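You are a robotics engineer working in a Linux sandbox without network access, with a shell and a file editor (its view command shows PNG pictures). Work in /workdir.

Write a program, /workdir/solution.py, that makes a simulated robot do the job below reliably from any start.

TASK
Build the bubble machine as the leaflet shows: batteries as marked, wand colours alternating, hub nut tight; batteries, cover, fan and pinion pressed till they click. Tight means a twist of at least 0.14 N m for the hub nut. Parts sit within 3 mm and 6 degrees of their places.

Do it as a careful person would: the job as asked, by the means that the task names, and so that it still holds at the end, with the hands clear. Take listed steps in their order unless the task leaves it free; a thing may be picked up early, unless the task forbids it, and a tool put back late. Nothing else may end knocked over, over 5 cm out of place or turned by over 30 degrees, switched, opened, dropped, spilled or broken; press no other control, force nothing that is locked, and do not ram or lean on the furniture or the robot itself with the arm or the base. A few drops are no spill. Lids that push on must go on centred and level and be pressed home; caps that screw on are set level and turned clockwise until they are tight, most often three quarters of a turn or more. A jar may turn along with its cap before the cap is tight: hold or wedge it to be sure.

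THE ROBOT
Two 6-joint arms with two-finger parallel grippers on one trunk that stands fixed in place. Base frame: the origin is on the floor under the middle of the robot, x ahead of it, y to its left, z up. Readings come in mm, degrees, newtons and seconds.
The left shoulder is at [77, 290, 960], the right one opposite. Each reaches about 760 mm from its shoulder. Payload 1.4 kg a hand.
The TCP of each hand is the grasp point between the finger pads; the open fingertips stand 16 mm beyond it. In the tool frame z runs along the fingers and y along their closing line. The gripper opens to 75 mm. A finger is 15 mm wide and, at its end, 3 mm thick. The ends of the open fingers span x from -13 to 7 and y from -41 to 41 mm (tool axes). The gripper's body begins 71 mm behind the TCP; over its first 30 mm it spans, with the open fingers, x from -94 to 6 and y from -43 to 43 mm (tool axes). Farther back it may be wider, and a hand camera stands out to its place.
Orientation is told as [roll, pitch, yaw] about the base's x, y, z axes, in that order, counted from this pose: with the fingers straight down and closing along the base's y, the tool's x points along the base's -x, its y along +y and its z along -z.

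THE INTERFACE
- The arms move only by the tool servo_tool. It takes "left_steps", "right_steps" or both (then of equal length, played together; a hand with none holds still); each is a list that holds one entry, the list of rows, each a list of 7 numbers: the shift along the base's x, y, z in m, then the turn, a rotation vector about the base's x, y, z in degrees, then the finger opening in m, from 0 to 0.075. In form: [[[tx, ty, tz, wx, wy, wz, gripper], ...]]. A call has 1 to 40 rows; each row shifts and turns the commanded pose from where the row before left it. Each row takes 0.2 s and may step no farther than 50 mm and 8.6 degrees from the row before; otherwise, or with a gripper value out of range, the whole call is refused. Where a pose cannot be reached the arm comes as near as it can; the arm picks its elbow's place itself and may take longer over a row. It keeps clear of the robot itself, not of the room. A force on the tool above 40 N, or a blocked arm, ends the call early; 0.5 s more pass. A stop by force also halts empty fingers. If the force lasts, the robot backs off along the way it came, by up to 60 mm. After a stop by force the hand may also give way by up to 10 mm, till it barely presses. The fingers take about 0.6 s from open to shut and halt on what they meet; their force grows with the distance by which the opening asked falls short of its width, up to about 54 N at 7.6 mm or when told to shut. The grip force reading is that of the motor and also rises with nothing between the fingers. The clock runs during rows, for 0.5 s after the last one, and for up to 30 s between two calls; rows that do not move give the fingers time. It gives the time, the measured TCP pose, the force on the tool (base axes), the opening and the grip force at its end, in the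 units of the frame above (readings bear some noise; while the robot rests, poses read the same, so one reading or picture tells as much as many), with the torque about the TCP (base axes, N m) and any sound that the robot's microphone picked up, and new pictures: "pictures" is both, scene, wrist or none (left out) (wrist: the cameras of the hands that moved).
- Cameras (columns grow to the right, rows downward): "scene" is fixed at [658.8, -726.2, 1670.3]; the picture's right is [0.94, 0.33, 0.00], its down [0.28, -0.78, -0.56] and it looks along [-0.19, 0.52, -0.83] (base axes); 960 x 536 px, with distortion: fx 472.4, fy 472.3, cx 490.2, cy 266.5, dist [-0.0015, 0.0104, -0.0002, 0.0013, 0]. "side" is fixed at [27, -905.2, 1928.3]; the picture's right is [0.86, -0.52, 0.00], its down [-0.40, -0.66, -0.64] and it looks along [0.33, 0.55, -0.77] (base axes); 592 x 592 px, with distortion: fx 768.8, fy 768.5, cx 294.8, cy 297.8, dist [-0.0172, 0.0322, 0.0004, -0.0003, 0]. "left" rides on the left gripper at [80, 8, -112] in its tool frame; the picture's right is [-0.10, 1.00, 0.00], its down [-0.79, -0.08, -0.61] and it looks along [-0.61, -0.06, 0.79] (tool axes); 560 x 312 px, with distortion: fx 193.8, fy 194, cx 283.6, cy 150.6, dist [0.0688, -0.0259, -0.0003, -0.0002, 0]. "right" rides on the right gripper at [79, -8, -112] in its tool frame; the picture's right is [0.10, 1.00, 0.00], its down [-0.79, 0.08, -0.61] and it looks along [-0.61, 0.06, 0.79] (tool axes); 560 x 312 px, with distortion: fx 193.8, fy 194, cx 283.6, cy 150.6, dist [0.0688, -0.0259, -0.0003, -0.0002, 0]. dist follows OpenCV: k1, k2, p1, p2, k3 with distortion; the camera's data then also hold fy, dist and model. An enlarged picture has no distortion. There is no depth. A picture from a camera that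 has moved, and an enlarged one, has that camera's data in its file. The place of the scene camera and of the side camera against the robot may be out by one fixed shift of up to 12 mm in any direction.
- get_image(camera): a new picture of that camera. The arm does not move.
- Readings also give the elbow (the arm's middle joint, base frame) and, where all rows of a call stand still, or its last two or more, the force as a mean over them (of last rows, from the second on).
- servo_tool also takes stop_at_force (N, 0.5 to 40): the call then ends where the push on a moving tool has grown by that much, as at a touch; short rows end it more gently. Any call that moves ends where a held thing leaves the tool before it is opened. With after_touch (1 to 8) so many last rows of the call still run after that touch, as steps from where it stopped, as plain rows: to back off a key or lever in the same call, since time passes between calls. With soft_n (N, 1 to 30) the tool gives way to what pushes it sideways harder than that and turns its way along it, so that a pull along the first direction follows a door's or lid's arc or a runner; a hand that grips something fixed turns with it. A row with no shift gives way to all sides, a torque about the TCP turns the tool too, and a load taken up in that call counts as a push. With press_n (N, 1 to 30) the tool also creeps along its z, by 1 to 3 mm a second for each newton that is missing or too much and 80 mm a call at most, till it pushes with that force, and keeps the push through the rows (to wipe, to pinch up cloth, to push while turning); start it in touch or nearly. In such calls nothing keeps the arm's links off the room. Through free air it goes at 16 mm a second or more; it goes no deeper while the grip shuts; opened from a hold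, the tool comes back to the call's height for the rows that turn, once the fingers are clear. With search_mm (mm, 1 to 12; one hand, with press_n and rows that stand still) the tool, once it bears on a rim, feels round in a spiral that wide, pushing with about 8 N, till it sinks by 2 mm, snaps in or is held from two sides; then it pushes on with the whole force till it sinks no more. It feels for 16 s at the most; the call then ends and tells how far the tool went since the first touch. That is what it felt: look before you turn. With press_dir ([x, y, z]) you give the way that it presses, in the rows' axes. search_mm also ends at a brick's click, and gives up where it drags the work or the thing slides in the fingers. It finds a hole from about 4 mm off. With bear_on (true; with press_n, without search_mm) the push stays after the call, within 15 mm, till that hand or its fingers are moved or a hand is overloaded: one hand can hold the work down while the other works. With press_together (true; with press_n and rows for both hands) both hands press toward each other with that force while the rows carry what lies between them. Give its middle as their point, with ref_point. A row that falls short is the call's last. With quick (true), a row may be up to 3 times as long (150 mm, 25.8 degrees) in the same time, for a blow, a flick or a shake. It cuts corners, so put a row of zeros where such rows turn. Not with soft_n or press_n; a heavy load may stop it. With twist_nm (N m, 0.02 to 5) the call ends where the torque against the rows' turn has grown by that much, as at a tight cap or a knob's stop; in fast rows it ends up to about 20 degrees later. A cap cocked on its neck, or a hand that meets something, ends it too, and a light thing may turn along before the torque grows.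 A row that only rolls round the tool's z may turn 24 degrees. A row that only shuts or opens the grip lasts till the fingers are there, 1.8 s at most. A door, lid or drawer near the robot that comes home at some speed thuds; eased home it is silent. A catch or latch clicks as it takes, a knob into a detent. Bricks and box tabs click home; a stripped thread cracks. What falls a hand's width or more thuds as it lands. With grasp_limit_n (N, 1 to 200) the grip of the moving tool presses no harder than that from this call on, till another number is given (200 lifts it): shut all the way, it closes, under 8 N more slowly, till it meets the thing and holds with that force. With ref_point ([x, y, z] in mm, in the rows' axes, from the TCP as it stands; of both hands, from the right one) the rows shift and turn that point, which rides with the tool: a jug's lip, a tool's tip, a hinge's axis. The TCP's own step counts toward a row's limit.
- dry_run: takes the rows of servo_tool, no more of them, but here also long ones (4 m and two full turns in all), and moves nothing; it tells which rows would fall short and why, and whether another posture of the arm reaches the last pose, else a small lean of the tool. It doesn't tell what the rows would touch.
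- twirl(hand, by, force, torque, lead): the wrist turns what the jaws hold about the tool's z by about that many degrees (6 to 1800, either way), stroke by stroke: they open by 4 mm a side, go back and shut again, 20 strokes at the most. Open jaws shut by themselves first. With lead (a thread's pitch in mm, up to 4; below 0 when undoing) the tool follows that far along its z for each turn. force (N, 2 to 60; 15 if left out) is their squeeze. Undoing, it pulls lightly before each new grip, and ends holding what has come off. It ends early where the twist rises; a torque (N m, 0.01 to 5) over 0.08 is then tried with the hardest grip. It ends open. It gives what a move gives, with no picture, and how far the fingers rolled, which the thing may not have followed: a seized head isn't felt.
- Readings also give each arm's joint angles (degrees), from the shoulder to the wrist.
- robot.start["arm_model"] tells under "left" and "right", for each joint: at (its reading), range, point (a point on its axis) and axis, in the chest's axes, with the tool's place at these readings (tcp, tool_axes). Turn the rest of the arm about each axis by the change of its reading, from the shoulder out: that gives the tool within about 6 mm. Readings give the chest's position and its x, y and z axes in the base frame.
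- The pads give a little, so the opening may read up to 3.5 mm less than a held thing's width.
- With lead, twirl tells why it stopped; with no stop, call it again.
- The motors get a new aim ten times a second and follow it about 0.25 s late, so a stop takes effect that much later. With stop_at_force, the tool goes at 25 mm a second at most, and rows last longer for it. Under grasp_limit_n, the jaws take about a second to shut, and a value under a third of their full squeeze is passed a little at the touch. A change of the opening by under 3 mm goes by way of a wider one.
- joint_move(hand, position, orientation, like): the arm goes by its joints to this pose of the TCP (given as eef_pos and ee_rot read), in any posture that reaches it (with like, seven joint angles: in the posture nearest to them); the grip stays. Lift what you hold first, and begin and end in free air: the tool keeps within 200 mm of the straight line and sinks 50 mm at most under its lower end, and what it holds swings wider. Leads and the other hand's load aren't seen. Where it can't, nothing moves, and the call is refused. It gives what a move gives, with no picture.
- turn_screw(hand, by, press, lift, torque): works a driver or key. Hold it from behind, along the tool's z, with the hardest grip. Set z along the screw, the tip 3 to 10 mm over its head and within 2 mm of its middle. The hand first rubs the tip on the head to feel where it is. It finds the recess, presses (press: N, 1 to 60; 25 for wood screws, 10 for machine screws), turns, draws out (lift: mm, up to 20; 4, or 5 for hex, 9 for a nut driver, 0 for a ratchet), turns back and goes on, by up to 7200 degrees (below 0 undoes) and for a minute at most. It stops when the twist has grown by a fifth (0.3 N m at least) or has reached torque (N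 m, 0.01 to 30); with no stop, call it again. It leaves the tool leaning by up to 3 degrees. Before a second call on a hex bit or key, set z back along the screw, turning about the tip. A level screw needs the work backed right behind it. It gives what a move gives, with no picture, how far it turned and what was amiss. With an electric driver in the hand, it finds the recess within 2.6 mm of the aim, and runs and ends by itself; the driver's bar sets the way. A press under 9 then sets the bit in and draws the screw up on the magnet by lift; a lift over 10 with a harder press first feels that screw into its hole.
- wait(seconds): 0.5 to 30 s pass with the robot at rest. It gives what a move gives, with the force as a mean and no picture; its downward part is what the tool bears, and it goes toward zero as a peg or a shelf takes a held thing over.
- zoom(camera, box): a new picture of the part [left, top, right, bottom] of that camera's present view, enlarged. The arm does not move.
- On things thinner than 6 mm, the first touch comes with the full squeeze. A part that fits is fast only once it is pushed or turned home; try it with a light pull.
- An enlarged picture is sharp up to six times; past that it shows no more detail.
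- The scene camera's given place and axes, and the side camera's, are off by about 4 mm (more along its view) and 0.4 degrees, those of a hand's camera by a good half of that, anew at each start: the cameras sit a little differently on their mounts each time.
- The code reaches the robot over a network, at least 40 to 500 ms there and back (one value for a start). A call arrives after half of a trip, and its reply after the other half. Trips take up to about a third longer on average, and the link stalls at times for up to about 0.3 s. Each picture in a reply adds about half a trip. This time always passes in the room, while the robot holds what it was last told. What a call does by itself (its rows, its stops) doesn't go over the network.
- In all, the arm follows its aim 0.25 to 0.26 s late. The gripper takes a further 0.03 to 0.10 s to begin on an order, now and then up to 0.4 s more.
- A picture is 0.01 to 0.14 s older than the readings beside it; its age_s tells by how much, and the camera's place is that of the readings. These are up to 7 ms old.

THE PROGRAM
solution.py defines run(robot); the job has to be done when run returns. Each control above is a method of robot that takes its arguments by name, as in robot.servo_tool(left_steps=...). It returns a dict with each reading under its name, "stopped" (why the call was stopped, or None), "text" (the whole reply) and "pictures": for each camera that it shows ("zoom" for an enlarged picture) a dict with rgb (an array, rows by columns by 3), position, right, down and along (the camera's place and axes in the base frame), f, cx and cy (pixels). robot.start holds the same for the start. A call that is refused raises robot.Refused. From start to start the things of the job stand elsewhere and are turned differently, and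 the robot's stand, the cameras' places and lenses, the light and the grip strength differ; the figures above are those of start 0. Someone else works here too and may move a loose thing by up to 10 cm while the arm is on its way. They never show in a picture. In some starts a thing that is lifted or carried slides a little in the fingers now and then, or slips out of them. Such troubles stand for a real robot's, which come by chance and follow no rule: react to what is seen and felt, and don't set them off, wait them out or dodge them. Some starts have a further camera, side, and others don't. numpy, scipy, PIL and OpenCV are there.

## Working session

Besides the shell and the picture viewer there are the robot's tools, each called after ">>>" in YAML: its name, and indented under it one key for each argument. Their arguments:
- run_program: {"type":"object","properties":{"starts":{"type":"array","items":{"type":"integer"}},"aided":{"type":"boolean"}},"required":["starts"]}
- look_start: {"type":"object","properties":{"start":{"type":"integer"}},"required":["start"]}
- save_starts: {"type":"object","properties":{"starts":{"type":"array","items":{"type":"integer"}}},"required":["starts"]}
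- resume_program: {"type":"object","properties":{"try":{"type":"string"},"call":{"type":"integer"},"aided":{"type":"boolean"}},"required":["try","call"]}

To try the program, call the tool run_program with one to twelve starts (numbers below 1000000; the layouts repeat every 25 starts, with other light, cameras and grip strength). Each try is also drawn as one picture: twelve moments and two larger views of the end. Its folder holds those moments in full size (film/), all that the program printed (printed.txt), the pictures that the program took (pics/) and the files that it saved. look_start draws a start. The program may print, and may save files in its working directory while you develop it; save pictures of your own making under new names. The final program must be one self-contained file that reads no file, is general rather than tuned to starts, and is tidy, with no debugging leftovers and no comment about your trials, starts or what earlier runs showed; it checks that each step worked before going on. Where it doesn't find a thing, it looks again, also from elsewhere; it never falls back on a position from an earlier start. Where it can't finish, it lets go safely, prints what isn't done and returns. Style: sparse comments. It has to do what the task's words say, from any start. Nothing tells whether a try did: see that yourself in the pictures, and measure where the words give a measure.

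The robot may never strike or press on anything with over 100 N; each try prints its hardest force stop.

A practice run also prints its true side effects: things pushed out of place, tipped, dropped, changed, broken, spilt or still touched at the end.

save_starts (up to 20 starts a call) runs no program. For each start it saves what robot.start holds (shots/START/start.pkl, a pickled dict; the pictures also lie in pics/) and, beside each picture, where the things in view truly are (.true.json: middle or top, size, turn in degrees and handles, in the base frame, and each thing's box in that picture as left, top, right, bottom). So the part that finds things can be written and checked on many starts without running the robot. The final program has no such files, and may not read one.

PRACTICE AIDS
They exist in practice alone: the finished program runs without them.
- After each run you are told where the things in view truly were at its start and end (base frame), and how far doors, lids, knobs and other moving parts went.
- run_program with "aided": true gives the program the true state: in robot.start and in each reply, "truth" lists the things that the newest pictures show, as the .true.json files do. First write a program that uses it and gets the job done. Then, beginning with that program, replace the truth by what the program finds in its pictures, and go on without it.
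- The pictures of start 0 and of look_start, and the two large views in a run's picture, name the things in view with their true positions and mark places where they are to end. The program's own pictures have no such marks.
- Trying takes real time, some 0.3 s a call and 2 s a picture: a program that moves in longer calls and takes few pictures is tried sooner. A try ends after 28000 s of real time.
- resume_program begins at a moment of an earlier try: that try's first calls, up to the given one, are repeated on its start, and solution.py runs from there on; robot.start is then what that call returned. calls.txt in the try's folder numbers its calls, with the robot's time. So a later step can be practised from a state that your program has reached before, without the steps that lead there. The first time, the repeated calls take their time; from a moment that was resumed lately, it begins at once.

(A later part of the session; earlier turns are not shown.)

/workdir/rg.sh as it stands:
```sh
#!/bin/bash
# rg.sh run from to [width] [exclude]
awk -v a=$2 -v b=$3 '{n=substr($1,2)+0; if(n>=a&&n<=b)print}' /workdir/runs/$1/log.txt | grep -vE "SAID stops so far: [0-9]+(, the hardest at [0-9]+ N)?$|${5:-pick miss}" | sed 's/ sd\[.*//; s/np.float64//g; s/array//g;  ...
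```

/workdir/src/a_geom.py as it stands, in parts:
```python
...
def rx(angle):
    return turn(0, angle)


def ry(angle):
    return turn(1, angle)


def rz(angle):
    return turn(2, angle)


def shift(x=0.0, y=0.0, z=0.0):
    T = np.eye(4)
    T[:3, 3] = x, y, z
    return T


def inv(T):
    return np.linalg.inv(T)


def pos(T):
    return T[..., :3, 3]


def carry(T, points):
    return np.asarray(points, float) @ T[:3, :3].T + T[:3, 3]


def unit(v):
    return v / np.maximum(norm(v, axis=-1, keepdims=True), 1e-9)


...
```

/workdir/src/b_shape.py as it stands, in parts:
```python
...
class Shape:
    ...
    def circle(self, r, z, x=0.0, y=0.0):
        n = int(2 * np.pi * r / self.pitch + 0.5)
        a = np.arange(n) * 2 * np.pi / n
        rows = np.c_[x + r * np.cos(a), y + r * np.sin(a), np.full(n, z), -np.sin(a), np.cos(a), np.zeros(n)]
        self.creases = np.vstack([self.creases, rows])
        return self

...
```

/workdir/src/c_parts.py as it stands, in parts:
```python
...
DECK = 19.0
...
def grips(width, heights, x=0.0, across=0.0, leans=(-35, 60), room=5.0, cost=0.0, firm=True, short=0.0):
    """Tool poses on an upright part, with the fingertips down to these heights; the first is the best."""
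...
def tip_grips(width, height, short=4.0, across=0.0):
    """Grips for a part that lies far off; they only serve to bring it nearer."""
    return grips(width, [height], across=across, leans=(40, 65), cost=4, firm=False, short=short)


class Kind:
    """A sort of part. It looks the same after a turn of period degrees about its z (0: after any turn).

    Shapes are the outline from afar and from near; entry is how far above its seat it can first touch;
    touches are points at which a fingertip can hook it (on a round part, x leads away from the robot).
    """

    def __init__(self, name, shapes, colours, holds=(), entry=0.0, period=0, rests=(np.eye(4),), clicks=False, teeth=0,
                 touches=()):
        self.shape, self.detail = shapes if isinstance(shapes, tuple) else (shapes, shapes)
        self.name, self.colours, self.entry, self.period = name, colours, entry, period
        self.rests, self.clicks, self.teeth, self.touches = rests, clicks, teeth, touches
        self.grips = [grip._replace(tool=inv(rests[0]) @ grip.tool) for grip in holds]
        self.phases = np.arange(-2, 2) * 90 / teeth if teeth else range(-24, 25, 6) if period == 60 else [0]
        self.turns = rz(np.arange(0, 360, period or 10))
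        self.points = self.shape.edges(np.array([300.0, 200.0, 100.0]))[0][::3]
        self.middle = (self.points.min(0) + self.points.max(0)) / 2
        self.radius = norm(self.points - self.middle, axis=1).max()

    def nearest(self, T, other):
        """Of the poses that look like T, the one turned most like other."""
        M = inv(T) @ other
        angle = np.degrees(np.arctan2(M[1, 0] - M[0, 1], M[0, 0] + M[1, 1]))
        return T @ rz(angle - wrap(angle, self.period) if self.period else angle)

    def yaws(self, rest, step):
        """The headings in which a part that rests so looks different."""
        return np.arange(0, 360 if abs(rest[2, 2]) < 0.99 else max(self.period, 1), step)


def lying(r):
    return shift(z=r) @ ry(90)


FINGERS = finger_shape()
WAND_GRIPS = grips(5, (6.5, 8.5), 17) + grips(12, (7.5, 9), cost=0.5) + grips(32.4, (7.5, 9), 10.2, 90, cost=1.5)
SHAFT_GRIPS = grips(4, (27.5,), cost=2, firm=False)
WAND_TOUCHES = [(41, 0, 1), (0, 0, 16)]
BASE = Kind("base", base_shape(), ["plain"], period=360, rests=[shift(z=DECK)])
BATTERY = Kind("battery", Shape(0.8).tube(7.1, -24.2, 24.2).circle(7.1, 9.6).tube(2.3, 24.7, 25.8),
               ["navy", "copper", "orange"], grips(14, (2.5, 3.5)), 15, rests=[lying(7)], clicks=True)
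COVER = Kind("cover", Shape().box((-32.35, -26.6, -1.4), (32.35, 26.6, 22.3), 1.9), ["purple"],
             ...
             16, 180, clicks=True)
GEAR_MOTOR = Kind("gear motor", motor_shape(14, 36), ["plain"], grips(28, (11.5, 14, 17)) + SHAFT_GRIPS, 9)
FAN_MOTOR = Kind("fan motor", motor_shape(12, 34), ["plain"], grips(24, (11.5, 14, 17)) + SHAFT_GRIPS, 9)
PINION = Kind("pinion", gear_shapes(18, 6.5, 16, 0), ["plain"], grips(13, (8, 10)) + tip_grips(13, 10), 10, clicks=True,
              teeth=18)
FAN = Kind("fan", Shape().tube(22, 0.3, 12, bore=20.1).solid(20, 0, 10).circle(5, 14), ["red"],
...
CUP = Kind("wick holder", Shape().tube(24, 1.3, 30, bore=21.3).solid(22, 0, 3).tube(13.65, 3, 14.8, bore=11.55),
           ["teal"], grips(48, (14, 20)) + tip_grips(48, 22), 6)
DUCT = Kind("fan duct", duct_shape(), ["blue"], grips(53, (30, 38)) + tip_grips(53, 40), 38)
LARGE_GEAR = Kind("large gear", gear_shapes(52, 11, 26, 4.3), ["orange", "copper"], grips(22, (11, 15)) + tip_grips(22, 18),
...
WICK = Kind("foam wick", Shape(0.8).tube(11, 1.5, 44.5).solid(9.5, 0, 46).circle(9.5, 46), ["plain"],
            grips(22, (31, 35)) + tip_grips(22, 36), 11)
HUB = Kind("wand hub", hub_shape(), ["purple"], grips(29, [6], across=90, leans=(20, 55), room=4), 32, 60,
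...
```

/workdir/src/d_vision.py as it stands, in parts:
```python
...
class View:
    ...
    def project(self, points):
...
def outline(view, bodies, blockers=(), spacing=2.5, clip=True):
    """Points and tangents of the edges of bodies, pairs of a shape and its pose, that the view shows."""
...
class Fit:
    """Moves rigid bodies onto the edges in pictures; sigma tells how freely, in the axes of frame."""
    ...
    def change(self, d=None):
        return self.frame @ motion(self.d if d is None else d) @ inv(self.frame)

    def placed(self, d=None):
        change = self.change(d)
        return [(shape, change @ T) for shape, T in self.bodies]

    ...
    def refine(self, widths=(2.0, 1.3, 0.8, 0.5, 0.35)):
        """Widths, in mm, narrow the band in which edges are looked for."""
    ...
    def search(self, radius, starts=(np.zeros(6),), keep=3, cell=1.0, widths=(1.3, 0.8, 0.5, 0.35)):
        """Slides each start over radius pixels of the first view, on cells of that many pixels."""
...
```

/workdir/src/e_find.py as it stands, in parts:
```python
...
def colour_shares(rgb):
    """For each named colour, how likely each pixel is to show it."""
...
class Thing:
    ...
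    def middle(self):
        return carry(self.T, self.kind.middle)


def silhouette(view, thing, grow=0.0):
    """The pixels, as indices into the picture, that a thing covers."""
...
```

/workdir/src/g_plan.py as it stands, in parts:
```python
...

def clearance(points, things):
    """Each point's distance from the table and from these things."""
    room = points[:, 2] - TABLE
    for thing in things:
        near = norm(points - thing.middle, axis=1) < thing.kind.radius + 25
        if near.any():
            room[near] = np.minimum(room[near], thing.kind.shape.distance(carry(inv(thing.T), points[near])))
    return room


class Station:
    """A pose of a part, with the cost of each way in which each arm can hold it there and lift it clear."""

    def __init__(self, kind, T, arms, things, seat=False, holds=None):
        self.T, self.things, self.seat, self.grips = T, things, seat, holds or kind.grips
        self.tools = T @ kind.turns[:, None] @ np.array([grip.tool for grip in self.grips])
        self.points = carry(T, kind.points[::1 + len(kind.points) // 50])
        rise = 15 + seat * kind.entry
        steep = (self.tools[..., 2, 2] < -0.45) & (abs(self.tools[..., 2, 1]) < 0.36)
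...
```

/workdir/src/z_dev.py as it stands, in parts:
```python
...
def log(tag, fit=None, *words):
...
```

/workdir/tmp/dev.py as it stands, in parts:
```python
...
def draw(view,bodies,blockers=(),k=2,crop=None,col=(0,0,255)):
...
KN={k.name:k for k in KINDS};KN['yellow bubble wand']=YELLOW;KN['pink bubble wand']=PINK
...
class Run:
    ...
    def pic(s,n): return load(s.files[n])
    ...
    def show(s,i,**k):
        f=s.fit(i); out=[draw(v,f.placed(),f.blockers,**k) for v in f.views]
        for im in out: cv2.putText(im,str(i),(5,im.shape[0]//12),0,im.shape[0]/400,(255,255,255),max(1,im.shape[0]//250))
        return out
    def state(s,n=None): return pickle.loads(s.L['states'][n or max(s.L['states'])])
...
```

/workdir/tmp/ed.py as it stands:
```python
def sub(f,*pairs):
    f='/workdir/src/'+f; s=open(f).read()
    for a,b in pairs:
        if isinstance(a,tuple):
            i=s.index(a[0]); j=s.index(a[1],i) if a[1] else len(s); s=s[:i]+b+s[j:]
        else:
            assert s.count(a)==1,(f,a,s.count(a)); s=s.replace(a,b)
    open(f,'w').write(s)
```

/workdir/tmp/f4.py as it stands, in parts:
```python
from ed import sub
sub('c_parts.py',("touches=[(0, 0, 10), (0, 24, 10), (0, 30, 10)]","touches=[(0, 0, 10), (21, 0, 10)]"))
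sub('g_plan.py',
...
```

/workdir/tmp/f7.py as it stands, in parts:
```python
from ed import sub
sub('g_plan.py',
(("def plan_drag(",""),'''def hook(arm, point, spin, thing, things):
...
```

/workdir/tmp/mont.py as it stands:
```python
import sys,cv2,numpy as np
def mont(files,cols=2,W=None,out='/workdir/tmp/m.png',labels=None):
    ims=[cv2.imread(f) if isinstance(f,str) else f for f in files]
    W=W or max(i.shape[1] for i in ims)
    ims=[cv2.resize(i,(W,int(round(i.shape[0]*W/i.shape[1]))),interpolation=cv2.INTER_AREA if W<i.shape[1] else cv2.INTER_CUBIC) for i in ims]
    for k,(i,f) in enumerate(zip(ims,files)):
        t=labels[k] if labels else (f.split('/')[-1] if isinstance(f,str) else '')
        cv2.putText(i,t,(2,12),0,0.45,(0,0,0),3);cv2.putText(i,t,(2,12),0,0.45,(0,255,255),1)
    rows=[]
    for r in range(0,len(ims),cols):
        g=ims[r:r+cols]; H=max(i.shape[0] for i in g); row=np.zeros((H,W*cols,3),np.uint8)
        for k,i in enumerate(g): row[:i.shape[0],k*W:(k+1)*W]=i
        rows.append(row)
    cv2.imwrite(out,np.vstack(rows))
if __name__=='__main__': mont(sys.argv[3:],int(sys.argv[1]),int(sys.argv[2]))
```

```bash
cd /workdir && ./rg.sh 023_start6 120 225 140 'pick miss|measure|locate right' | cut -c1-140 | awk 'NR<8 || /aim|RESULT|PLAN|SAID|PECK|press|locate|in hand|base/' | head -70
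```

```text
120 lower 0 [-1.0 0.2 -1.1 0.0 0.3 0.1] [0.7 -0.4 0.4]
121 lower 0 [1.2 -0.2 -1.3 0.0 -0.4 0.1] [0.8 0.4 1.5]
122 lower 0 [2.6 0.2 -1.1 0.1 -0.9 0.1] [-0.1 0. 2.5]
125 PLAN battery [('left', 14, (15.6), ([-4., 66., 53., 45., -26., -60.]), ([-22., 66., 52., 31., -20., -70.]))]
128 locate left 4 #38 0.39 n947 d[-1.0 -2.3 -0.8 -0.4 -0.1 -0.44]
136 gripped 13.0 14 [-1.3 0.1 0.23]
138 base #43 0.50 n714 d[-1.0 -1.3 -1.1 -0.0 -0.0 -0.16]
139 in hand battery #45 0.58 n191 d[-0.5 -0.2 1. 0.3 -0.5 0.37]
143 locate left 3 #46 0.56 n1578 d[0.2 -1.4 0.1 -0.0 -0.1 0.04]
144 in hand battery #48 0.54 n304 d[0.7 0.1 -1.4 -0.2 0.3 -0.33]
144 aim [-3.1 2.6 26.3 0.4 0.2 0.6] [0.3 -0.0 0.56]
146 locate left 0.7 #49 0.59 n903 d[-0.9 0.0 -1.3 0. 0.2 -0.12]
146 in hand battery #50 0.54 n174 d[-0.0 -0.1 0.2 0.1 -0.0 0.1 ]
152 press 3 [-0.8 0.6 3.2 0.2 0.2 0.0] [-3.8 1.8 4.13]
153 press 6 [-1.3 0.8 1.4 0.2 0.4 0.1] [-1.7 0.7 6.9 ]
154 SAID heard: snap
154 press 10 [-2.6 1.2 -4.0 0.2 0.5 0.0] [-1.6 0.6 11.72]
158 locate left 1 #51 0.54 n844 d[0.4 0.1 1.0 0.0 0.1 -0.08]
159 RESULT battery [0.2 -0.0 -0.3 -0.8 -0.2 -0.3] #54 0.66 n220 d[0.2 -0.0 -0. -0. -0. -0.33]
159 PLAN battery [('left', 14, (15.8), ([-28., 58., 69., 53., 0., -56.]), ([-24., 64., 56., 42., 8., 111.]))]
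163 locate left 4 #55 0.40 n692 d[-0.3 -0.5 -3.7 0.2 -0.7 0.07]
172 base #59 0.52 n569 d[0.2 1.7 -1.8 0.1 0.1 0.04]
173 in hand battery #61 0.47 n224 d[-1.8 -0.1 -0.3 0.0 -1.0 0.61]
176 locate left 3 #62 0.58 n1311 d[-0.1 0.7 -1.8 0.0 0.1 0.07]
176 in hand battery #63 0.47 n213 d[-0.5 -0.3 0.8 0.1 -0.7 -0.66]
176 aim [0.4 -0.3 25.2 0.5 -0.1 0.8] [-0.7 -0.0 0.52]
178 locate left 0.7 #64 0.67 n660 d[0.1 -0.0 0.7 -0.1 -0.0 -0. ]
178 in hand battery #65 0.52 n216 d[0.0 -0.0 0.0 0.0 -0.0 -0.15]
186 press 3 [0.1 0.5 1.8 0.2 0.0 0.1] [-1.8 0.0 3.63]
187 press 6 [-0.4 0.3 -0.0 0.2 0.2 -0.0] [-0.0 -0.5 6.91]
188 press 10 [-1.8 0.7 -4.7 0.4 0.6 -0.1] [0.1 0.1 10.12]
189 press 15 [-2.1 0.8 -6.0 0.4 0.5 -0.2] [-0.2 -0.0 13.67]
190 press 20 [-2.1 0.8 -6.0 0.4 0.5 -0.2] [0.3 -0.1 13.83]
191 press 25 [-2.1 0.8 -6.0 0.4 0.5 -0.2] [0.8 -0.4 13.25]
192 PECK battery
194 locate left 1 #66 0.10 n673 d[-1.1 -0.0 -0.4 0.0 -0.0 0.18]
194 locate left 9 #67 0.67 n611 d[-10.4 3.3 2.5 0.4 -0.1 2.07]
194 in hand battery #68 0.40 n118 d[-0.6 0.0 1.4 -0.0 0.6 0.19]
194 aim [1.5 0.5 -2.4 -0.2 2.7 -2.2] [-1.1 0.1 -4.6]
197 press 6 [-11.5 3.3 -7.3 0.8 2.5 -0.2] [-1.7 0.0 10.49]
198 press 10 [-12.4 3.5 -8.6 0.6 2.6 -0.2] [-2.8 -0.4 11.13]
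199 press 15 [-13.1 3.8 -9.4 0.7 2.9 -0.2] [-3.5 0.6 12.14]
200 press 20 [-13.1 3.7 -9.5 0.6 2.9 -0.2] [-2.8 -0.1 11.75]
201 press 25 [-13.1 3.7 -9.6 0.6 2.9 -0.2] [-2.4 0.1 11.91]
202 PECK battery
204 locate left 1 #69 0.10 n681 d[0.3 -0.2 -0.0 0. -0.0 0.19]
204 locate left 9 #70 0.67 n611 d[-12.8 2.5 3.5 0.7 -0.0 2.76]
204 in hand battery #71 0.44 n108 d[-0.3 -0.0 0.9 0.0 0.6 -0.16]
204 aim [1.9 0.8 -3.7 -0.2 3.1 -2.5] [0.3 -1.5 -5.3]
207 press 6 [-13.8 3.9 -10.6 0.9 2.7 -0.3] [-2.1 -0.3 5.51]
208 press 10 [-14.9 4.4 -12.1 1.0 2.8 -0.4 ] [-1.7 -0.7 8.94]
209 press 15 [-15.4 4.6 -12.9 0.9 3.1 -0.4 ] [-1.4 -0.7 11.68]
210 press 20 [-15.4 4.6 -12.9 0.8 3.2 -0.4] [-1.2 -0.9 11.9 ]
211 press 25 [-15.4 4.5 -13.0 0.8 3.2 -0.4] [-1.3 -0.6 12.29]
212 PECK battery
214 locate left 1 #72 0.06 n720 d[-0.7 -0.9 0.8 0.0 -0.0 0.14]
214 locate left 9 #73 0.67 n609 d[-15.1 2.2 2.3 0.6 0.0 2.83]
214 in hand battery #74 0.41 n113 d[-1.2 0.0 0.6 -0.0 1.2 -0.03]
214 aim [2.3 1.9 -3.1 -0.5 3.5 -3.3] [0.8 0. -4.7]
217 press 6 [-11.1 6.0 -10.4 2.4 2.4 -3.5] [-1.5 1.3 6.48]
218 press 10 [-11.8 6.2 -12.7 2.5 2.5 -3.2] [-0.8 0.2 10.17]
219 press 15 [-12.5 7.1 -15.0 2.3 3.0 -2.8] [-1.4 -0.0 12.38]
220 press 20 [-12.6 6.5 -15.0 2.3 2.8 -2.7] [-0.7 0.0 13.89]
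221 press 25 [-12.8 7.2 -15.5 2.3 2.9 -2.6] [-2.4 0.1 13.65]
222 PECK battery
224 locate left 1 #75 0.10 n722 d[-0.4 -1.8 1.3 0.0 -0.1 0.15]
224 locate left 9 #76 0.66 n613 d[-13. 2.5 3.3 0.8 0.0 1.9 ]
224 in hand battery #77 0.45 n110 d[0.8 -0.0 0.6 0.0 -0.7 -0.03]
224 aim [2.9 1.1 -2.7 2.4 2.1 -4.6] [0.6 -0.6 -5.2]
```

```bash
cd /workdir/tmp && cat > q8.py <<'E'
from dev import *
R=Run('023_start6')
for n,name,k,r in R.L['calls']:
    if 184<=n<=193 or n==154: print(n,name,r.get('left_width'),r.get('left_ft_force'),[l for l in r['text'].split('\n') if not l.startswith(('t:','left_','right_','chest','left j'))])
mont(R.show(65,k=2)+R.show(68,k=2)+[R.pic(194).rgb[:,:,::-1]],3,420)
E
python q8.py; cd ..; ./rg.sh 023_start6 178 186 140; grep -n "heard" runs/023_start6/log.txt | head -20
```

```text
154 servo_tool 13.0 [-1.7, 0.6, 10.0] ['heard: snap']
184 servo_tool 13.2 [-4.1, 1.2, 1.1] []
185 servo_tool 13.2 [-3.0, 1.2, 3.6] []
186 servo_tool 13.2 [-0.4, 0.3, 3.2] []
187 servo_tool 13.2 [0.0, -1.3, 7.2] []
188 servo_tool 13.2 [1.0, -0.4, 9.7] []
189 servo_tool 13.2 [-0.7, 0.4, 13.5] []
190 servo_tool 13.2 [0.8, -1.2, 13.5] []
191 servo_tool 13.2 [-0.4, -0.4, 13.6] []
192 servo_tool 13.2 [-1.1, 0.2, 0.3] []
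193 servo_tool 13.2 [-1.1, 0.1, -4.6] []
178 locate left 0.7 #64 0.67 n660 d[0.1 -0.0 0.7 -0.1 -0.0 -0. ]
178 in hand battery #65 0.52 n216 d[0.0 -0.0 0.0 0.0 -0.0 -0.15]
179 lower 0 [-1.5 -0.3 17.3 0.0 0.1 0.1] [-0.7 0.1 1.6]
180 lower 0 [-0.7 0.2 17.5 0.0 -0. 0.2] [-0.5 1. 0.9]
181 lower 0 [-0.5 0.0 14.4 -0.0 -0.1 0.2] [-0.8 -0.2 0.2]
182 lower 0 [-1.5 0.4 10.9 0.0 0.1 0.2] [-1.8 0.5 0.3]
183 lower 0 [-1.1 0.4 7.6 0.0 -0. 0.2] [1.2 -1. 1.2]
184 lower 0 [0.8 -0.0 3.7 0.0 -0.2 0.3] [-4.1 1.2 1.1]
185 lower 0 [0.8 -0.2 2.5 -0.0 -0.2 0.3] [-3. 1.2 3.6]
186 press 3 [0.1 0.5 1.8 0.2 0.0 0.1] [-1.8 0.0 3.63]
112:[154 247s] SAID heard: snap
870:[862 1104s] SAID heard: thud, thud
1385:[1358 1687s] SAID heard: snap
1420:[1393 1724s] SAID heard: snap
1528:[1493 1842s] SAID heard: snap
1563:[1525 1878s] SAID heard: snap
```

View /workdir/tmp/m.png

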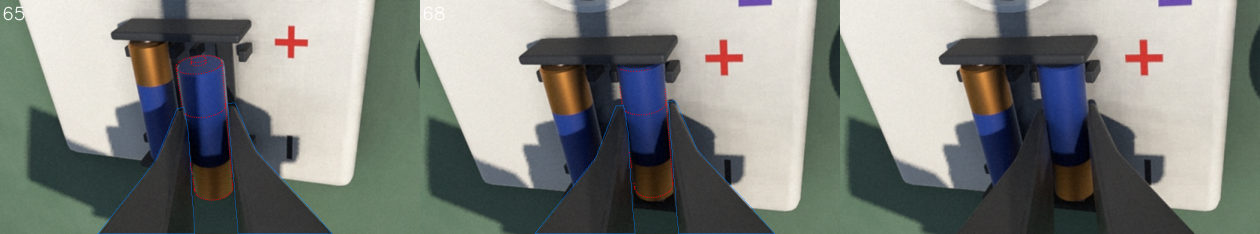

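```bash
cd /workdir/tmp && cat > q9.py <<'E'
import glob,re,collections
D=collections.defaultdict(list)
for f in glob.glob('/workdir/runs/02[013]_*/log.txt'):
    L=open(f).read().split('\n'); kind=None; last=0
    for i,l in enumerate(L):
        m=re.search(r'PLAN ([a-z ]+) \[',l)
        if m: kind=m[1]
        if 'heard: snap' in l:
            n=L[i+1]; g=re.findall(r'\[([^\]]*)\]',n)
            if 'press' in n or 'lower' in n: D[kind].append((last,float(g[-1].split()[2])))
            else: print(f,l,n)
        if '] press' in l or '] lower' in l: last=float(re.findall(r'\[([^\]]*)\]',l)[-1].split()[2])
for k,v in D.items(): print(k,' '.join(f'{a:.0f}>{b:.0f}' for a,b in sorted(v)))
E
python q9.py; cat ../src/e_find.py; sed -n 1,95p ../src/d_vision.py | grep -n "def \|class "
```

```text
/workdir/runs/020_start2/log.txt [395 652s] SAID heard: snap [396 653s] SAID stopped in row 3 (right hand): the held thing left the tool; the commanded pose is now the measured one
battery -0>0 -0>-0 -0>-0 -0>-0 0>-0 0>-0 0>0 0>0 0>0 0>0 0>-0 0>0 0>0 0>0 0>-0 0>0 0>0 6>9 6>10 6>7 6>9 6>8 6>10 6>8 6>9 6>9 6>8 6>10 6>10 6>9 6>9 6>10 6>8 6>9 6>9 7>8 7>9 7>8 7>8 7>9 7>9 7>8 7>10 7>9 7>8 7>9 7>8 7>12 7>9 7>8 7>10 7>10 7>9 9>14 14>19 18>21 19>20
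cover -0>1 -0>-1 -0>0 0>2 0>2 1>-1 1>-1 1>1 1>5 1>4 1>-0 1>3 1>1 1>2 1>6 1>7 2>3 2>8 2>5 2>6 2>0 2>7 2>4 2>6 3>-0 3>8 15>19
pinion 0>0 0>2 0>1 1>3 1>6 1>7 1>0 1>4 2>2 2>7 2>2 2>3 2>3 2>8 2>4 2>0 2>8 2>5 2>5 3>3 3>0 3>0 3>1
fan -0>2 -0>6 0>2 0>2 0>4 1>3 1>1 1>7 1>5 1>6 1>6 1>7 2>6 2>6 2>-0 2>6 2>-0 2>5 2>6 3>-0 3>6 4>0 4>-0


# ---------------------------------------------------------------- finding parts

# Blueness and greenness, as logarithms of ratios of the colour channels.
COLOURS = {"table": (0.15, 0.17), "plain": (0.05, -0.01), "yellow": (-1.05, 0.4), "orange": (-1.2, 0.02),
           "copper": (-0.7, 0.11), "red": (-1.0, -0.38), "pink": (-0.25, -0.35), "purple": (0.42, -0.4),
           "navy": (0.9, -0.14), "blue": (1.1, 0.08), "teal": (1.0, 0.46), "green": (0.27, 0.52)}


def colour_shares(rgb):
    """For each named colour, how likely each pixel is to show it."""
    r, g, b = cv2.split(np.log(cv2.GaussianBlur(rgb.astype(np.float32), (0, 0), 0.7) + 12))
    blueness, greenness = b - r, g - (r + b) / 2
    shares = {}
    for name, centre in COLOURS.items():
        spread = np.diag([0.15, 0.04]) ** 2 + (name != "table") * 0.07 * np.outer(centre, centre)
        (uu, uv), (_, vv) = inv(spread).tolist()
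        u, v = blueness - centre[0], greenness - centre[1]
        miss = uu * u * u + 2 * uv * u * v + vv * v * v
        shares[name] = (1 + miss / 10) ** -6 / float(np.sqrt(np.linalg.det(spread)))
    total = sum(shares.values())
    return {name: share / total for name, share in shares.items()}


class Thing:
    def __init__(self, kind, T, score=1.0, parent=None):
        self.kind, self.T, self.score, self.parent = kind, T, score, parent

    @property
    def body(self):
        return self.kind.shape, self.T

    @property
    def middle(self):
        return carry(self.T, self.kind.middle)


def silhouette(view, thing, grow=0.0):
    """The pixels, as indices into the picture, that a thing covers."""
    box = view.project(carry(thing.T, thing.kind.points))
    pad = (grow + 6) * view.scale(thing.middle) + 2
    low = np.clip(box.min(0) - pad, 0, view.size).astype(int)
    high = np.clip(box.max(0) + pad, 0, view.size).astype(int)
    mask = np.zeros(view.blind.shape, bool)
    if (high > low).all():
        rows, columns = np.mgrid[low[1]:high[1], low[0]:high[0]]
        back = inv(thing.T)
        behind = carry(back, view.on_plane(np.c_[columns.ravel(), rows.ravel()], TABLE - 30))
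        mask[rows, columns] = thing.kind.shape.hides(behind, carry(back, pos(view.T)), grow).reshape(rows.shape)
    return mask


def hidden(points, eye, things):
    """Which of these points the things hide from an eye."""
    centre = points.mean(0)
    way, spread = eye - centre, norm(points - centre, axis=1).max()
    found = np.zeros(len(points), bool)
    for thing in things:
        off = thing.middle - centre
        if norm(off - way * np.clip(off @ way / (way @ way), 0, 1)) < thing.kind.radius + spread:
            found |= thing.kind.shape.hides(carry(inv(thing.T), points), carry(inv(thing.T), eye))
    return found


def in_view(view, thing, others):
    """The share of a thing that a view shows."""
    points, eye = carry(thing.T, thing.kind.points[::3]), pos(view.T)
    seen = view.shows(view.project(points)) & ((points - eye) @ view.T[:3, 2] > 25)
    return (seen & ~hidden(points, eye, [other for other in others if other is not thing])).mean()


def likeness(view, shares, free, thing):
    """How well a thing's silhouette is filled with its colours and set off from what lies round it."""
    blur = 1 / view.scale(thing.middle)
    inside = silhouette(view, thing) & free
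    around = silhouette(view, thing, 5 + 2 * blur) & ~silhouette(view, thing, 2 + blur) & free
    if inside.sum() < 12 or around.sum() < 12:
        return 0.0
    filled = sum(shares[name][inside] for name in thing.kind.colours).mean()
    spilt = sum(shares[name][around] for name in {"plain", *thing.kind.colours}).mean()
    return float(np.sqrt(filled) * (1 - spilt) ** 2)


def right_way_round(view, thing):
    """Turns a battery so that its plus end is the less blue one."""
    if thing.kind is BATTERY:
        ends = view.project(carry(thing.T, [(0, 0, 17), (0, 0, -17)]))
        plus, minus = (np.log(cv2.getRectSubPix(view.rgb, (7, 7), tuple(end)).mean((0, 1)) + 12) for end in ends)
        if plus[2] - plus[0] > minus[2] - minus[0]:
            thing.T = moved(thing.T, np.array([0, 0, 0, 0, 0, 180]))
    return thing


def spot(view, kinds, known=(), near=None, toppled=False):
    """The things of these kinds that lie on the table in a view; near is a point and a distance from it."""
    shares = colour_shares(view.rgb)
    free = view.blind == 0
    for thing in known:
        free &= ~silhouette(view, thing, 3.0)
    found = []
    for kind in kinds:
        mask = ((sum(shares[name] for name in kind.colours) > 0.4) & free).astype(np.uint8)
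        _, _, stats, centres = cv2.connectedComponentsWithStats(cv2.morphologyEx(mask, cv2.MORPH_CLOSE, np.ones((3, 3))))
        for area, centre in zip(stats[1:, 4], centres[1:]):
            for rest in kind.rests if toppled else kind.rests[:1]:
                middle = carry(rest, kind.middle)
                at = view.on_plane(centre, TABLE + middle[2])[0]
                size = kind.radius * view.scale(at)
                within = norm(at[:2] - near[0][:2]) < near[1] if near else 120 < at[0] < 900 and abs(at[1]) < 850
                if not within or not max(0.2 * size ** 2, 12) < area < 5 * size ** 2:
                    continue
                yaws = kind.yaws(rest, 12)
                sigma = [25, 25, view.doubt, 0.3, 0.3, 1e3 if len(yaws) > 1 else 0]
                cell = max(1.0, size / 22)
                fit = Fit([view], [(kind.shape, shift(*(at - middle)) @ rest)], shift(*at), sigma,
                          [thing.body for thing in known])
                fit.search(0.6 * size, spins(yaws), min(len(yaws), 2), cell,
                           (0.06 * kind.radius, 1.2, 0.6))
                thing = right_way_round(view, Thing(kind, fit.placed()[0][1]))
                thing.score = fit.score * likeness(view, shares, free, thing) * in_view(view, thing, ()) ** 3
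                found.append(thing)
    return distinct(thing for thing in found if thing.score > 0.1)


def distinct(things):
    kept = []
    for thing in sorted(things, key=lambda thing: -thing.score):
        if all(norm((thing.middle - other.middle)[:2]) > 0.5 * (thing.kind.radius + other.kind.radius) for other in kept):
            kept.append(thing)
    return kept
5:class View:
8:    def __init__(self, picture):
21:    def project(self, points):
31:    def on_plane(self, pixels, z):
37:    def scale(self, points):
41:    def shows(self, pixels, border=3):
46:    def cover(self, corners):
49:    def box(self, points, border):
58:    def tensor(self):
69:def response(tensor, nx, ny):
76:def outline(view, bodies, blockers=(), spacing=2.5, clip=True):
```

```bash
cd /workdir/tmp && cat > q10.py <<'E'
import glob,re
n=0
for f in sorted(glob.glob('/workdir/runs/0*/log.txt')):
    L=open(f).read().split('\n'); kind=None; out=[]; g=0
    for i,l in enumerate(L):
        m=re.search(r'(?:PLAN|FETCH) ([a-z ]+) ',l)
        if m: kind=m[1]
        if 'gripped' in l: g+=1
        if 'SETBACK' in l and ('slipped' in l or 'left the tool' in l): out.append(l.split()[0]+' DROP '+str(kind)+' '+' '.join(re.findall(r'row \d+',L[i-1]+l)[:1]))
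        m=re.search(r'(in hand|slid\?).*score (\S+) n\d+ d\[([^\]]*)\]',l)
        if m and m[1]=='in hand':
            d=[float(x) for x in m[3].split()]
            if max(abs(d[0]),abs(d[2]))>4 or abs(d[4])>6: out.append(l.split()[0]+f' slid {kind} {d[0]:.0f},{d[2]:.0f},{d[4]:.0f} s{m[2]}')
    n+=g
    if out: print(f.split('/')[3],g,'; '.join(out)[:330])
print(n)
E
python q10.py; cat > q11.py <<'E'
from dev import *
R=Run('023_start30')
ns=[c[0] for c in R.L['calls'] if c[1] in('zoom','get_image') and 184<c[0]<194]; print(ns)
mont([R.pic(n).rgb[:,:,::-1] for n in ns[:4]],2,560)
E
python q11.py
```

```text
013_start0 7 [156 slid gear motor -2,4,-1 s0.45
019_start0 7 [283 slid pinion 6,-25,19 s0.36
019_start18 6 [292 DROP fan motor row 3
020_start0 18 [352 slid fan duct 2,7,10 s0.59
020_start18 6 [222 slid fan motor -4,-1,-0 s0.67; [272 slid pinion 4,-7,-5 s0.15
020_start3 6 [279 slid pinion 5,-7,-4 s0.30
021_start10 28 [186 slid gear motor 4,2,1 s0.68; [335 slid wick holder 2,6,-2 s0.64; [702 DROP pink wand row 12
021_start11 22 [106 slid battery -1,5,-1 s0.59
021_start8 23 [161 slid cover 1,5,-2 s0.83
021_start9 45 [360 slid fan duct 2,6,10 s0.56
023_start30 4 [184 DROP gear motor row 28
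023_start6 18 [275 slid battery -2,-2,10 s0.49; [437 slid battery -2,-1,10 s0.38; [481 slid battery -2,-1,12 s0.44; [782 slid battery -1,-1,11 s0.46; [1141 slid battery -0,-5,11 s0.41
625
[187, 190, 191, 193]
```

View /workdir/tmp/m.png

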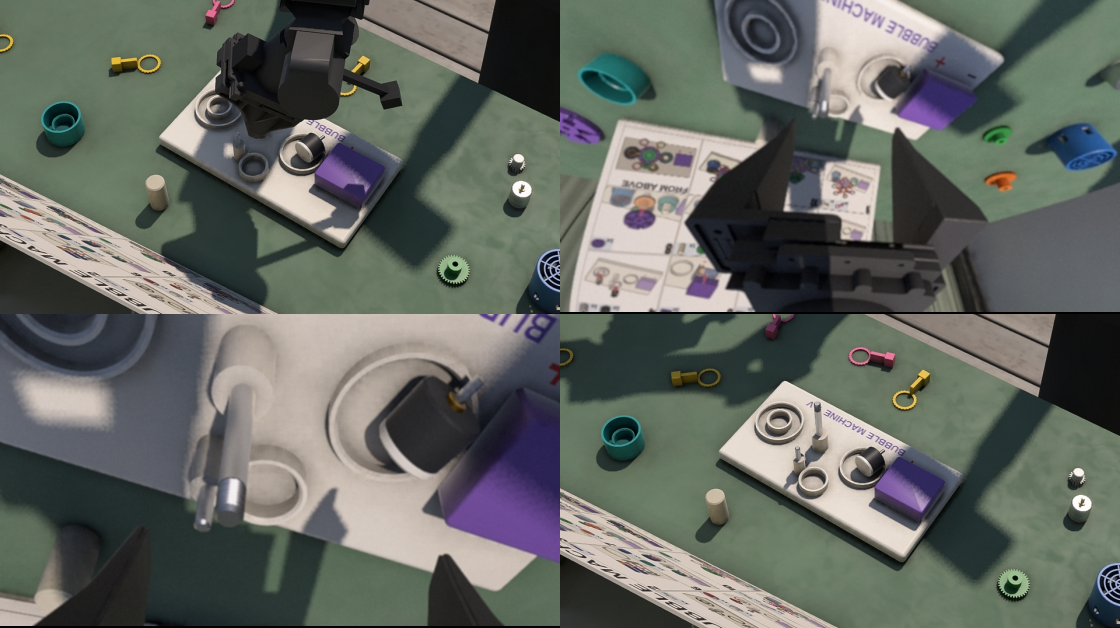

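```bash
cd /workdir && sed -n 1,94p src/d_vision.py; grep -n "def \|class " src/b_shape.py; sed -n '/def distance/,$p' src/b_shape.py
```

```text
# ---------------------------------------------------------------- pictures

class View:
    """A picture with its camera's pose T, whose height is in doubt by some mm; blind marks the robot's pixels."""

    def __init__(self, picture):
        self.rgb = np.ascontiguousarray(picture["rgb"])
        self.size = np.array(self.rgb.shape[1::-1])
        self.f = np.array([picture["f"], picture.get("fy", picture["f"])], float)
        self.c = np.array([picture["cx"], picture["cy"]], float) - 0.5
        self.dist = np.array(picture.get("dist", np.zeros(5)), float)
        self.T = shift(*picture["position"])
        axes = np.array([picture["right"], picture["down"], picture["along"]], float).T
        self.T[:3, :3] = Rotation.from_matrix(axes).as_matrix()
        self.blind = np.zeros(self.rgb.shape[:2], np.uint8)
        self.doubt = 0.0
        self._tensor = None

    def project(self, points):
        local = carry(inv(self.T), points)
        depth = np.maximum(local[..., 2], 1.0)
        x, y = local[..., 0] / depth, local[..., 1] / depth
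        k1, k2, p1, p2, _ = self.dist
        r2 = np.minimum(x * x + y * y, 3.0)
        gain = 1 + k1 * r2 + k2 * r2 * r2
        return np.stack([x * gain + 2 * p1 * x * y + p2 * (r2 + 2 * x * x),
                         y * gain + 2 * p2 * x * y + p1 * (r2 + 2 * y * y)], -1) * self.f + self.c

    def on_plane(self, pixels, z):
        K = np.array([[self.f[0], 0, self.c[0]], [0, self.f[1], self.c[1]], [0, 0, 1]])
        flat = cv2.undistortPoints(np.array(pixels, float).reshape(-1, 1, 2), K, self.dist)[:, 0]
        rays = np.c_[flat, np.ones(len(flat))] @ self.T[:3, :3].T
        return pos(self.T) + rays * ((z - self.T[2, 3]) / np.minimum(rays[:, 2], -1e-3))[:, None]

    def scale(self, points):
        """Pixels per mm at these points."""
        return self.f[0] / np.maximum((points - pos(self.T)) @ self.T[:3, 2], 20.0)

    def shows(self, pixels, border=3):
        inside = ((pixels >= border) & (pixels <= self.size - 1 - border)).all(-1)
        at = np.clip(pixels + 0.5, 0, self.size - 1).astype(int)
        return inside & (self.blind[at[..., 1], at[..., 0]] == 0)

    def cover(self, corners):
        cv2.fillConvexPoly(self.blind, cv2.convexHull(np.round(self.project(corners)).astype(np.int32)), 1)

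    def box(self, points, border):
        """The part of the picture to enlarge so as to show these points with a border in mm."""
        pixels = np.clip(self.project(points), 0, self.size)
        low, high = pixels.min(0), pixels.max(0)
        share = ((high - low + 2 * border * self.scale(points).mean()) / self.size).max()
        size = self.size * np.clip(share, 1 / 6, 0.95)
        corner = np.clip((low + high - size) / 2, 0, self.size - size)
        return [int(n) for n in np.round(np.r_[corner, corner + size])]

    def tensor(self):
        """Products of the colour gradients, in units of the picture's grain."""
        if self._tensor is None:
            mix = np.float32([[0.3, 0.5, 0.2], [0.9, -0.9, 0], [-0.35, -0.35, 0.7]])
            image = cv2.transform(np.sqrt(cv2.GaussianBlur(self.rgb.astype(np.float32), (0, 0), 0.9) + 25), mix)
            gx, gy = cv2.Scharr(image, -1, 1, 0, scale=1 / 32), cv2.Scharr(image, -1, 0, 1, scale=1 / 32)
            tensor = np.dstack([(gx * gx).sum(2), (gx * gy).sum(2), (gy * gy).sum(2)])
            self._tensor = tensor / np.float32(np.percentile((tensor[..., 0] + tensor[..., 2])[::3, ::3], 40) + 4e-4)
        return self._tensor


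def response(tensor, nx, ny):
    """How clearly, from 0 to 1, an edge runs across the normal (nx, ny), and its raw strength."""
    across = tensor[..., 0] * nx * nx + 2 * tensor[..., 1] * nx * ny + tensor[..., 2] * ny * ny
    along = tensor[..., 0] + tensor[..., 2] - across
    return across / (across + 8 * along + 9), np.sqrt(np.maximum(across, 0))


def outline(view, bodies, blockers=(), spacing=2.5, clip=True):
    """Points and tangents of the edges of bodies, pairs of a shape and its pose, that the view shows."""
    eye = pos(view.T)
    points, tangents = [], []
    for shape, T in bodies:
        p, t = shape.edges(carry(inv(T), eye))
        p, t = carry(T, p), t @ T[:3, :3].T
        pixels = view.project(p)
        length = np.minimum(norm(view.project(p + t * shape.pitch) - pixels, axis=1) / spacing, 1)
        keep = (np.diff(np.floor(np.cumsum(length)), prepend=0) > 0) & ((p - eye) @ view.T[:3, 2] > 25)
        if clip:
            keep &= view.shows(pixels)
        points.append(p[keep])
        tangents.append(t[keep])
    points, tangents = np.vstack(points), np.vstack(tangents)
    for group, grow in ((bodies, -0.12), (blockers, 1.0)):
        for shape, T in group:
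            back = inv(T)
            keep = ~shape.hides(carry(back, points), carry(back, eye), grow)
3:class Shape:
6:    def __init__(self, pitch=1.37):
13:    def _along(self, a, b):
18:    def line(self, *corners):
23:    def circle(self, r, z, x=0.0, y=0.0):
30:    def rod(self, a, b, r, facing=(0, 0, 0)):
36:    def solid(self, r, z0, z1, x=0.0, y=0.0, bore=0.0):
40:    def tube(self, r, z0, z1, x=0.0, y=0.0, bore=0.0):
46:    def box(self, low, high, rounded=0.0):
61:    def edges(self, eye):
74:    def hides(self, points, eye, grow=-0.12):
94:    def distance(self, points):
    def distance(self, points):
        best = np.full(points.shape[:-1], 1e3)
        for low, high in self.boxes:
            d = np.maximum(low - points, points - high)
            best = np.minimum(best, norm(np.maximum(d, 0), axis=-1) + np.minimum(d.max(-1), 0))
        for x, y, r, bore, z0, z1 in self.tubes:
            out = np.hypot(points[..., 0] - x, points[..., 1] - y)
            a = np.maximum(out - r, bore - out) if bore else out - r
            b = np.maximum(z0 - points[..., 2], points[..., 2] - z1)
            best = np.minimum(best, np.hypot(np.maximum(a, 0), np.maximum(b, 0)) + np.minimum(np.maximum(a, b), 0))
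        return best
```

```bash
cd /workdir/tmp && cat > f8.py <<'E'
from ed import sub
s=open('/workdir/src/g_plan.py').read(); i=s.index('def clearance'); j=s.index('class Station'); cl=s[i:j]
sub('g_plan.py',(cl,''))
sub('e_find.py',("def silhouette(",cl+"def silhouette("),
("def distinct(",'''def fresh_edges(view, things):
    """A view's edges without those of known things."""
    tensor = view.tensor().copy()
    points = outline(view, [thing.body for thing in things], spacing=1.5)[0]
    for pixel, scale in zip(view.project(points).round().astype(int).tolist(), view.scale(points)):
        cv2.circle(tensor, pixel, int(0.6 * scale + 1.5), (0, 0, 0), -1)
    return tensor


def rummage(views, kind, point, things):
    """The likeliest place of a part that has fallen onto other things near a point, where it may lie askew."""
    tensors = [fresh_edges(view, things) for view in views]
    shares = [sum(colour_shares(view.rgb)[name] for name in kind.colours) for view in views]
    tilts = [np.eye(4), *rx([-22, 22]), *ry([-22, 22])]
    poses = [tilt @ rz(yaw) @ rest for rest in kind.rests for yaw in kind.yaws(rest, 20) for tilt in tilts]
    found = []
    for view, tensor, share in zip(views, tensors, shares):
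        scale = view.scale(point)
        tensor = tensor * (cv2.dilate(share, np.ones((int(3 * scale) + 3,) * 2)) > 0.4)[..., None]
        guesses = [Fit([view], [(kind.shape, shift(*point - carry(T, kind.middle)) @ T)], shift(*point),
                       [200, 200, 8, 6, 6, 6], tensors=[tensor]).search(110 * scale, keep=2, cell=1.5 * scale, widths=(2, 1))
                   for T in poses]
        for guess in sorted(guesses, key=lambda fit: -fit.score)[:8]:
            thing = Thing(kind, guess.placed()[0][1])
            steps = np.outer(range(-120, 80, 2), unit(thing.middle - pos(view.T)))
            free = np.array([clearance(carry(thing.T, kind.points) + step, things).min() > 0 for step in steps])
            for step in steps[1:][free[:-1] & ~free[1:]]:
                fit = Fit(views, [(kind.shape, shift(*step) @ thing.T)], shift(*thing.middle + step), [10, 10, 10, 15, 15, 15],
                          [each.body for each in things], tensors).refine((4, 3, 2, 1.3, 0.8, 0.5))
                found.append(Thing(kind, fit.placed()[0][1], fit.score * min(fit.count / 100, 1)))
    resting = [thing for thing in found if abs(clearance(carry(thing.T, kind.points), things).min()) < 3]
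    log("rummage", None, [(round(t.score, 2), t.middle.round(), t.T[:3, 2].round(1)) for t in distinct(resting)[:3]])  #D
    return distinct(resting)[:1]


def distinct('''))
sub('c_parts.py',
(("def lying(","FINGERS ="),''),
("class Kind:",'''def lying(r, middle=0.0):
    """The pose of a round part on its side."""
    return shift(-middle, 0, r) @ ry(90)


class Kind:'''),
("""period=0, rests=(np.eye(4),), clicks=False, teeth=0,
                 touches=()):""","""period=0, rest=np.eye(4), side=None, clicks=False,
                 teeth=0, touches=()):"""),
("""    touches are points""","""    side is the radius and the z on which it lies when toppled;
    touches are points"""),
("""        self.rests, self.clicks, self.teeth, self.touches = rests, clicks, teeth, touches
        self.grips = [grip._replace(tool=inv(rests[0]) @ grip.tool) for grip in holds]
""","""        self.rests, self.clicks, self.teeth, self.touches = [rest], clicks, teeth, touches
        self.grips = [grip._replace(tool=inv(rest) @ grip.tool) for grip in holds]
        if side:
            self.rests.append(lying(*side))
            self.grips += [grip._replace(tool=inv(lying(*side)) @ grip.tool)
                           for grip in grips(2 * side[0], [side[0] - 5], cost=1, firm=False)]
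"""),
("rests=[shift(z=DECK)]","rest=shift(z=DECK)"),("rests=[lying(7)]","rest=lying(7)"),
("grips(28, (11.5, 14, 17)) + SHAFT_GRIPS, 9)","grips(28, (11.5, 14, 17)) + SHAFT_GRIPS, 9, side=(14, 12))"),
("grips(24, (11.5, 14, 17)) + SHAFT_GRIPS, 9)","grips(24, (11.5, 14, 17)) + SHAFT_GRIPS, 9, side=(12, 12))"),
("              teeth=18)","              teeth=18, side=(9.8, 3))"),
("tip_grips(48, 22), 6)","tip_grips(48, 22), 6, side=(24, 15))"),
("tip_grips(53, 40), 38)","tip_grips(53, 40), 38, side=(26.5, 25))"),
("tip_grips(22, 36), 11)","tip_grips(22, 36), 11, side=(11, 28))"))
E
python f8.py; cat > q12.py <<'E'
from dev import *
import dev
dev.log=lambda *a:print(a)
R=Run('023_start30'); S=R.state(167)
things=[Thing(KN[t[0]],t[1]) for t in S['fitted']+S['loose'] if t[0]!='gear motor']
f=R.fit(81); v=R.pic(191); v.T=inv(f.change())@f.views[0].T
g=R.fit(82); w=g.views[0]; w.T=inv(g.change())@w.T
for kind in (GEAR_MOTOR,FAN_MOTOR,WICK,PINION):
    t0=time.time(); r=rummage([v,w],kind,np.array([545,-130,775.]),things); print(kind.name,time.time()-t0)
    if kind is GEAR_MOTOR: mont([draw(u,[r[0].body],[t.body for t in things],k=2,crop=2) for u in (v,w)],2,400)
E
python q12.py | sed 's/np.float64//g; s/array//g'
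```

```text
('rummage', None, [((0.51), ([ 506., -111.,  773.]), ([-1. ,  0.2, -0. ])), ((0.2), ([ 579., -141.,  781.]), ([-0.7, -0.1, -0.7])), ((0.18), ([ 528., -241.,  778.]), ([-0.6, -0.7, -0.3]))])
gear motor 10.374271631240845
('rummage', None, [((0.36), ([ 505., -113.,  774.]), ([-1. ,  0.2,  0. ])), ((0.3), ([ 559., -151.,  779.]), ([ 0.6,  0.5, -0.6])), ((0.23), ([ 541., -234.,  779.]), ([ 1.,  0., -0.]))])
fan motor 9.792542695999146
('rummage', None, [((0.24), ([ 503., -105.,  771.]), ([ 1. , -0.2,  0.1])), ((0.22), ([ 542., -166.,  790.]), ([-0.4,  0.1,  0.9])), ((0.21), ([ 514., -176.,  821.]), ([-0.4,  0.1,  0.9]))])
foam wick 8.525953531265259
('rummage', None, [((0.32), ([ 516., -242.,  774.]), ([-0.8, -0.5,  0.2])), ((0.24), ([ 569., -152.,  771.]), ([ 0.9,  0.3, -0.3])), ((0.24), ([ 511., -173.,  836.]), ([ 0.7,  0.3, -0.7]))])
pinion 7.158847808837891
```

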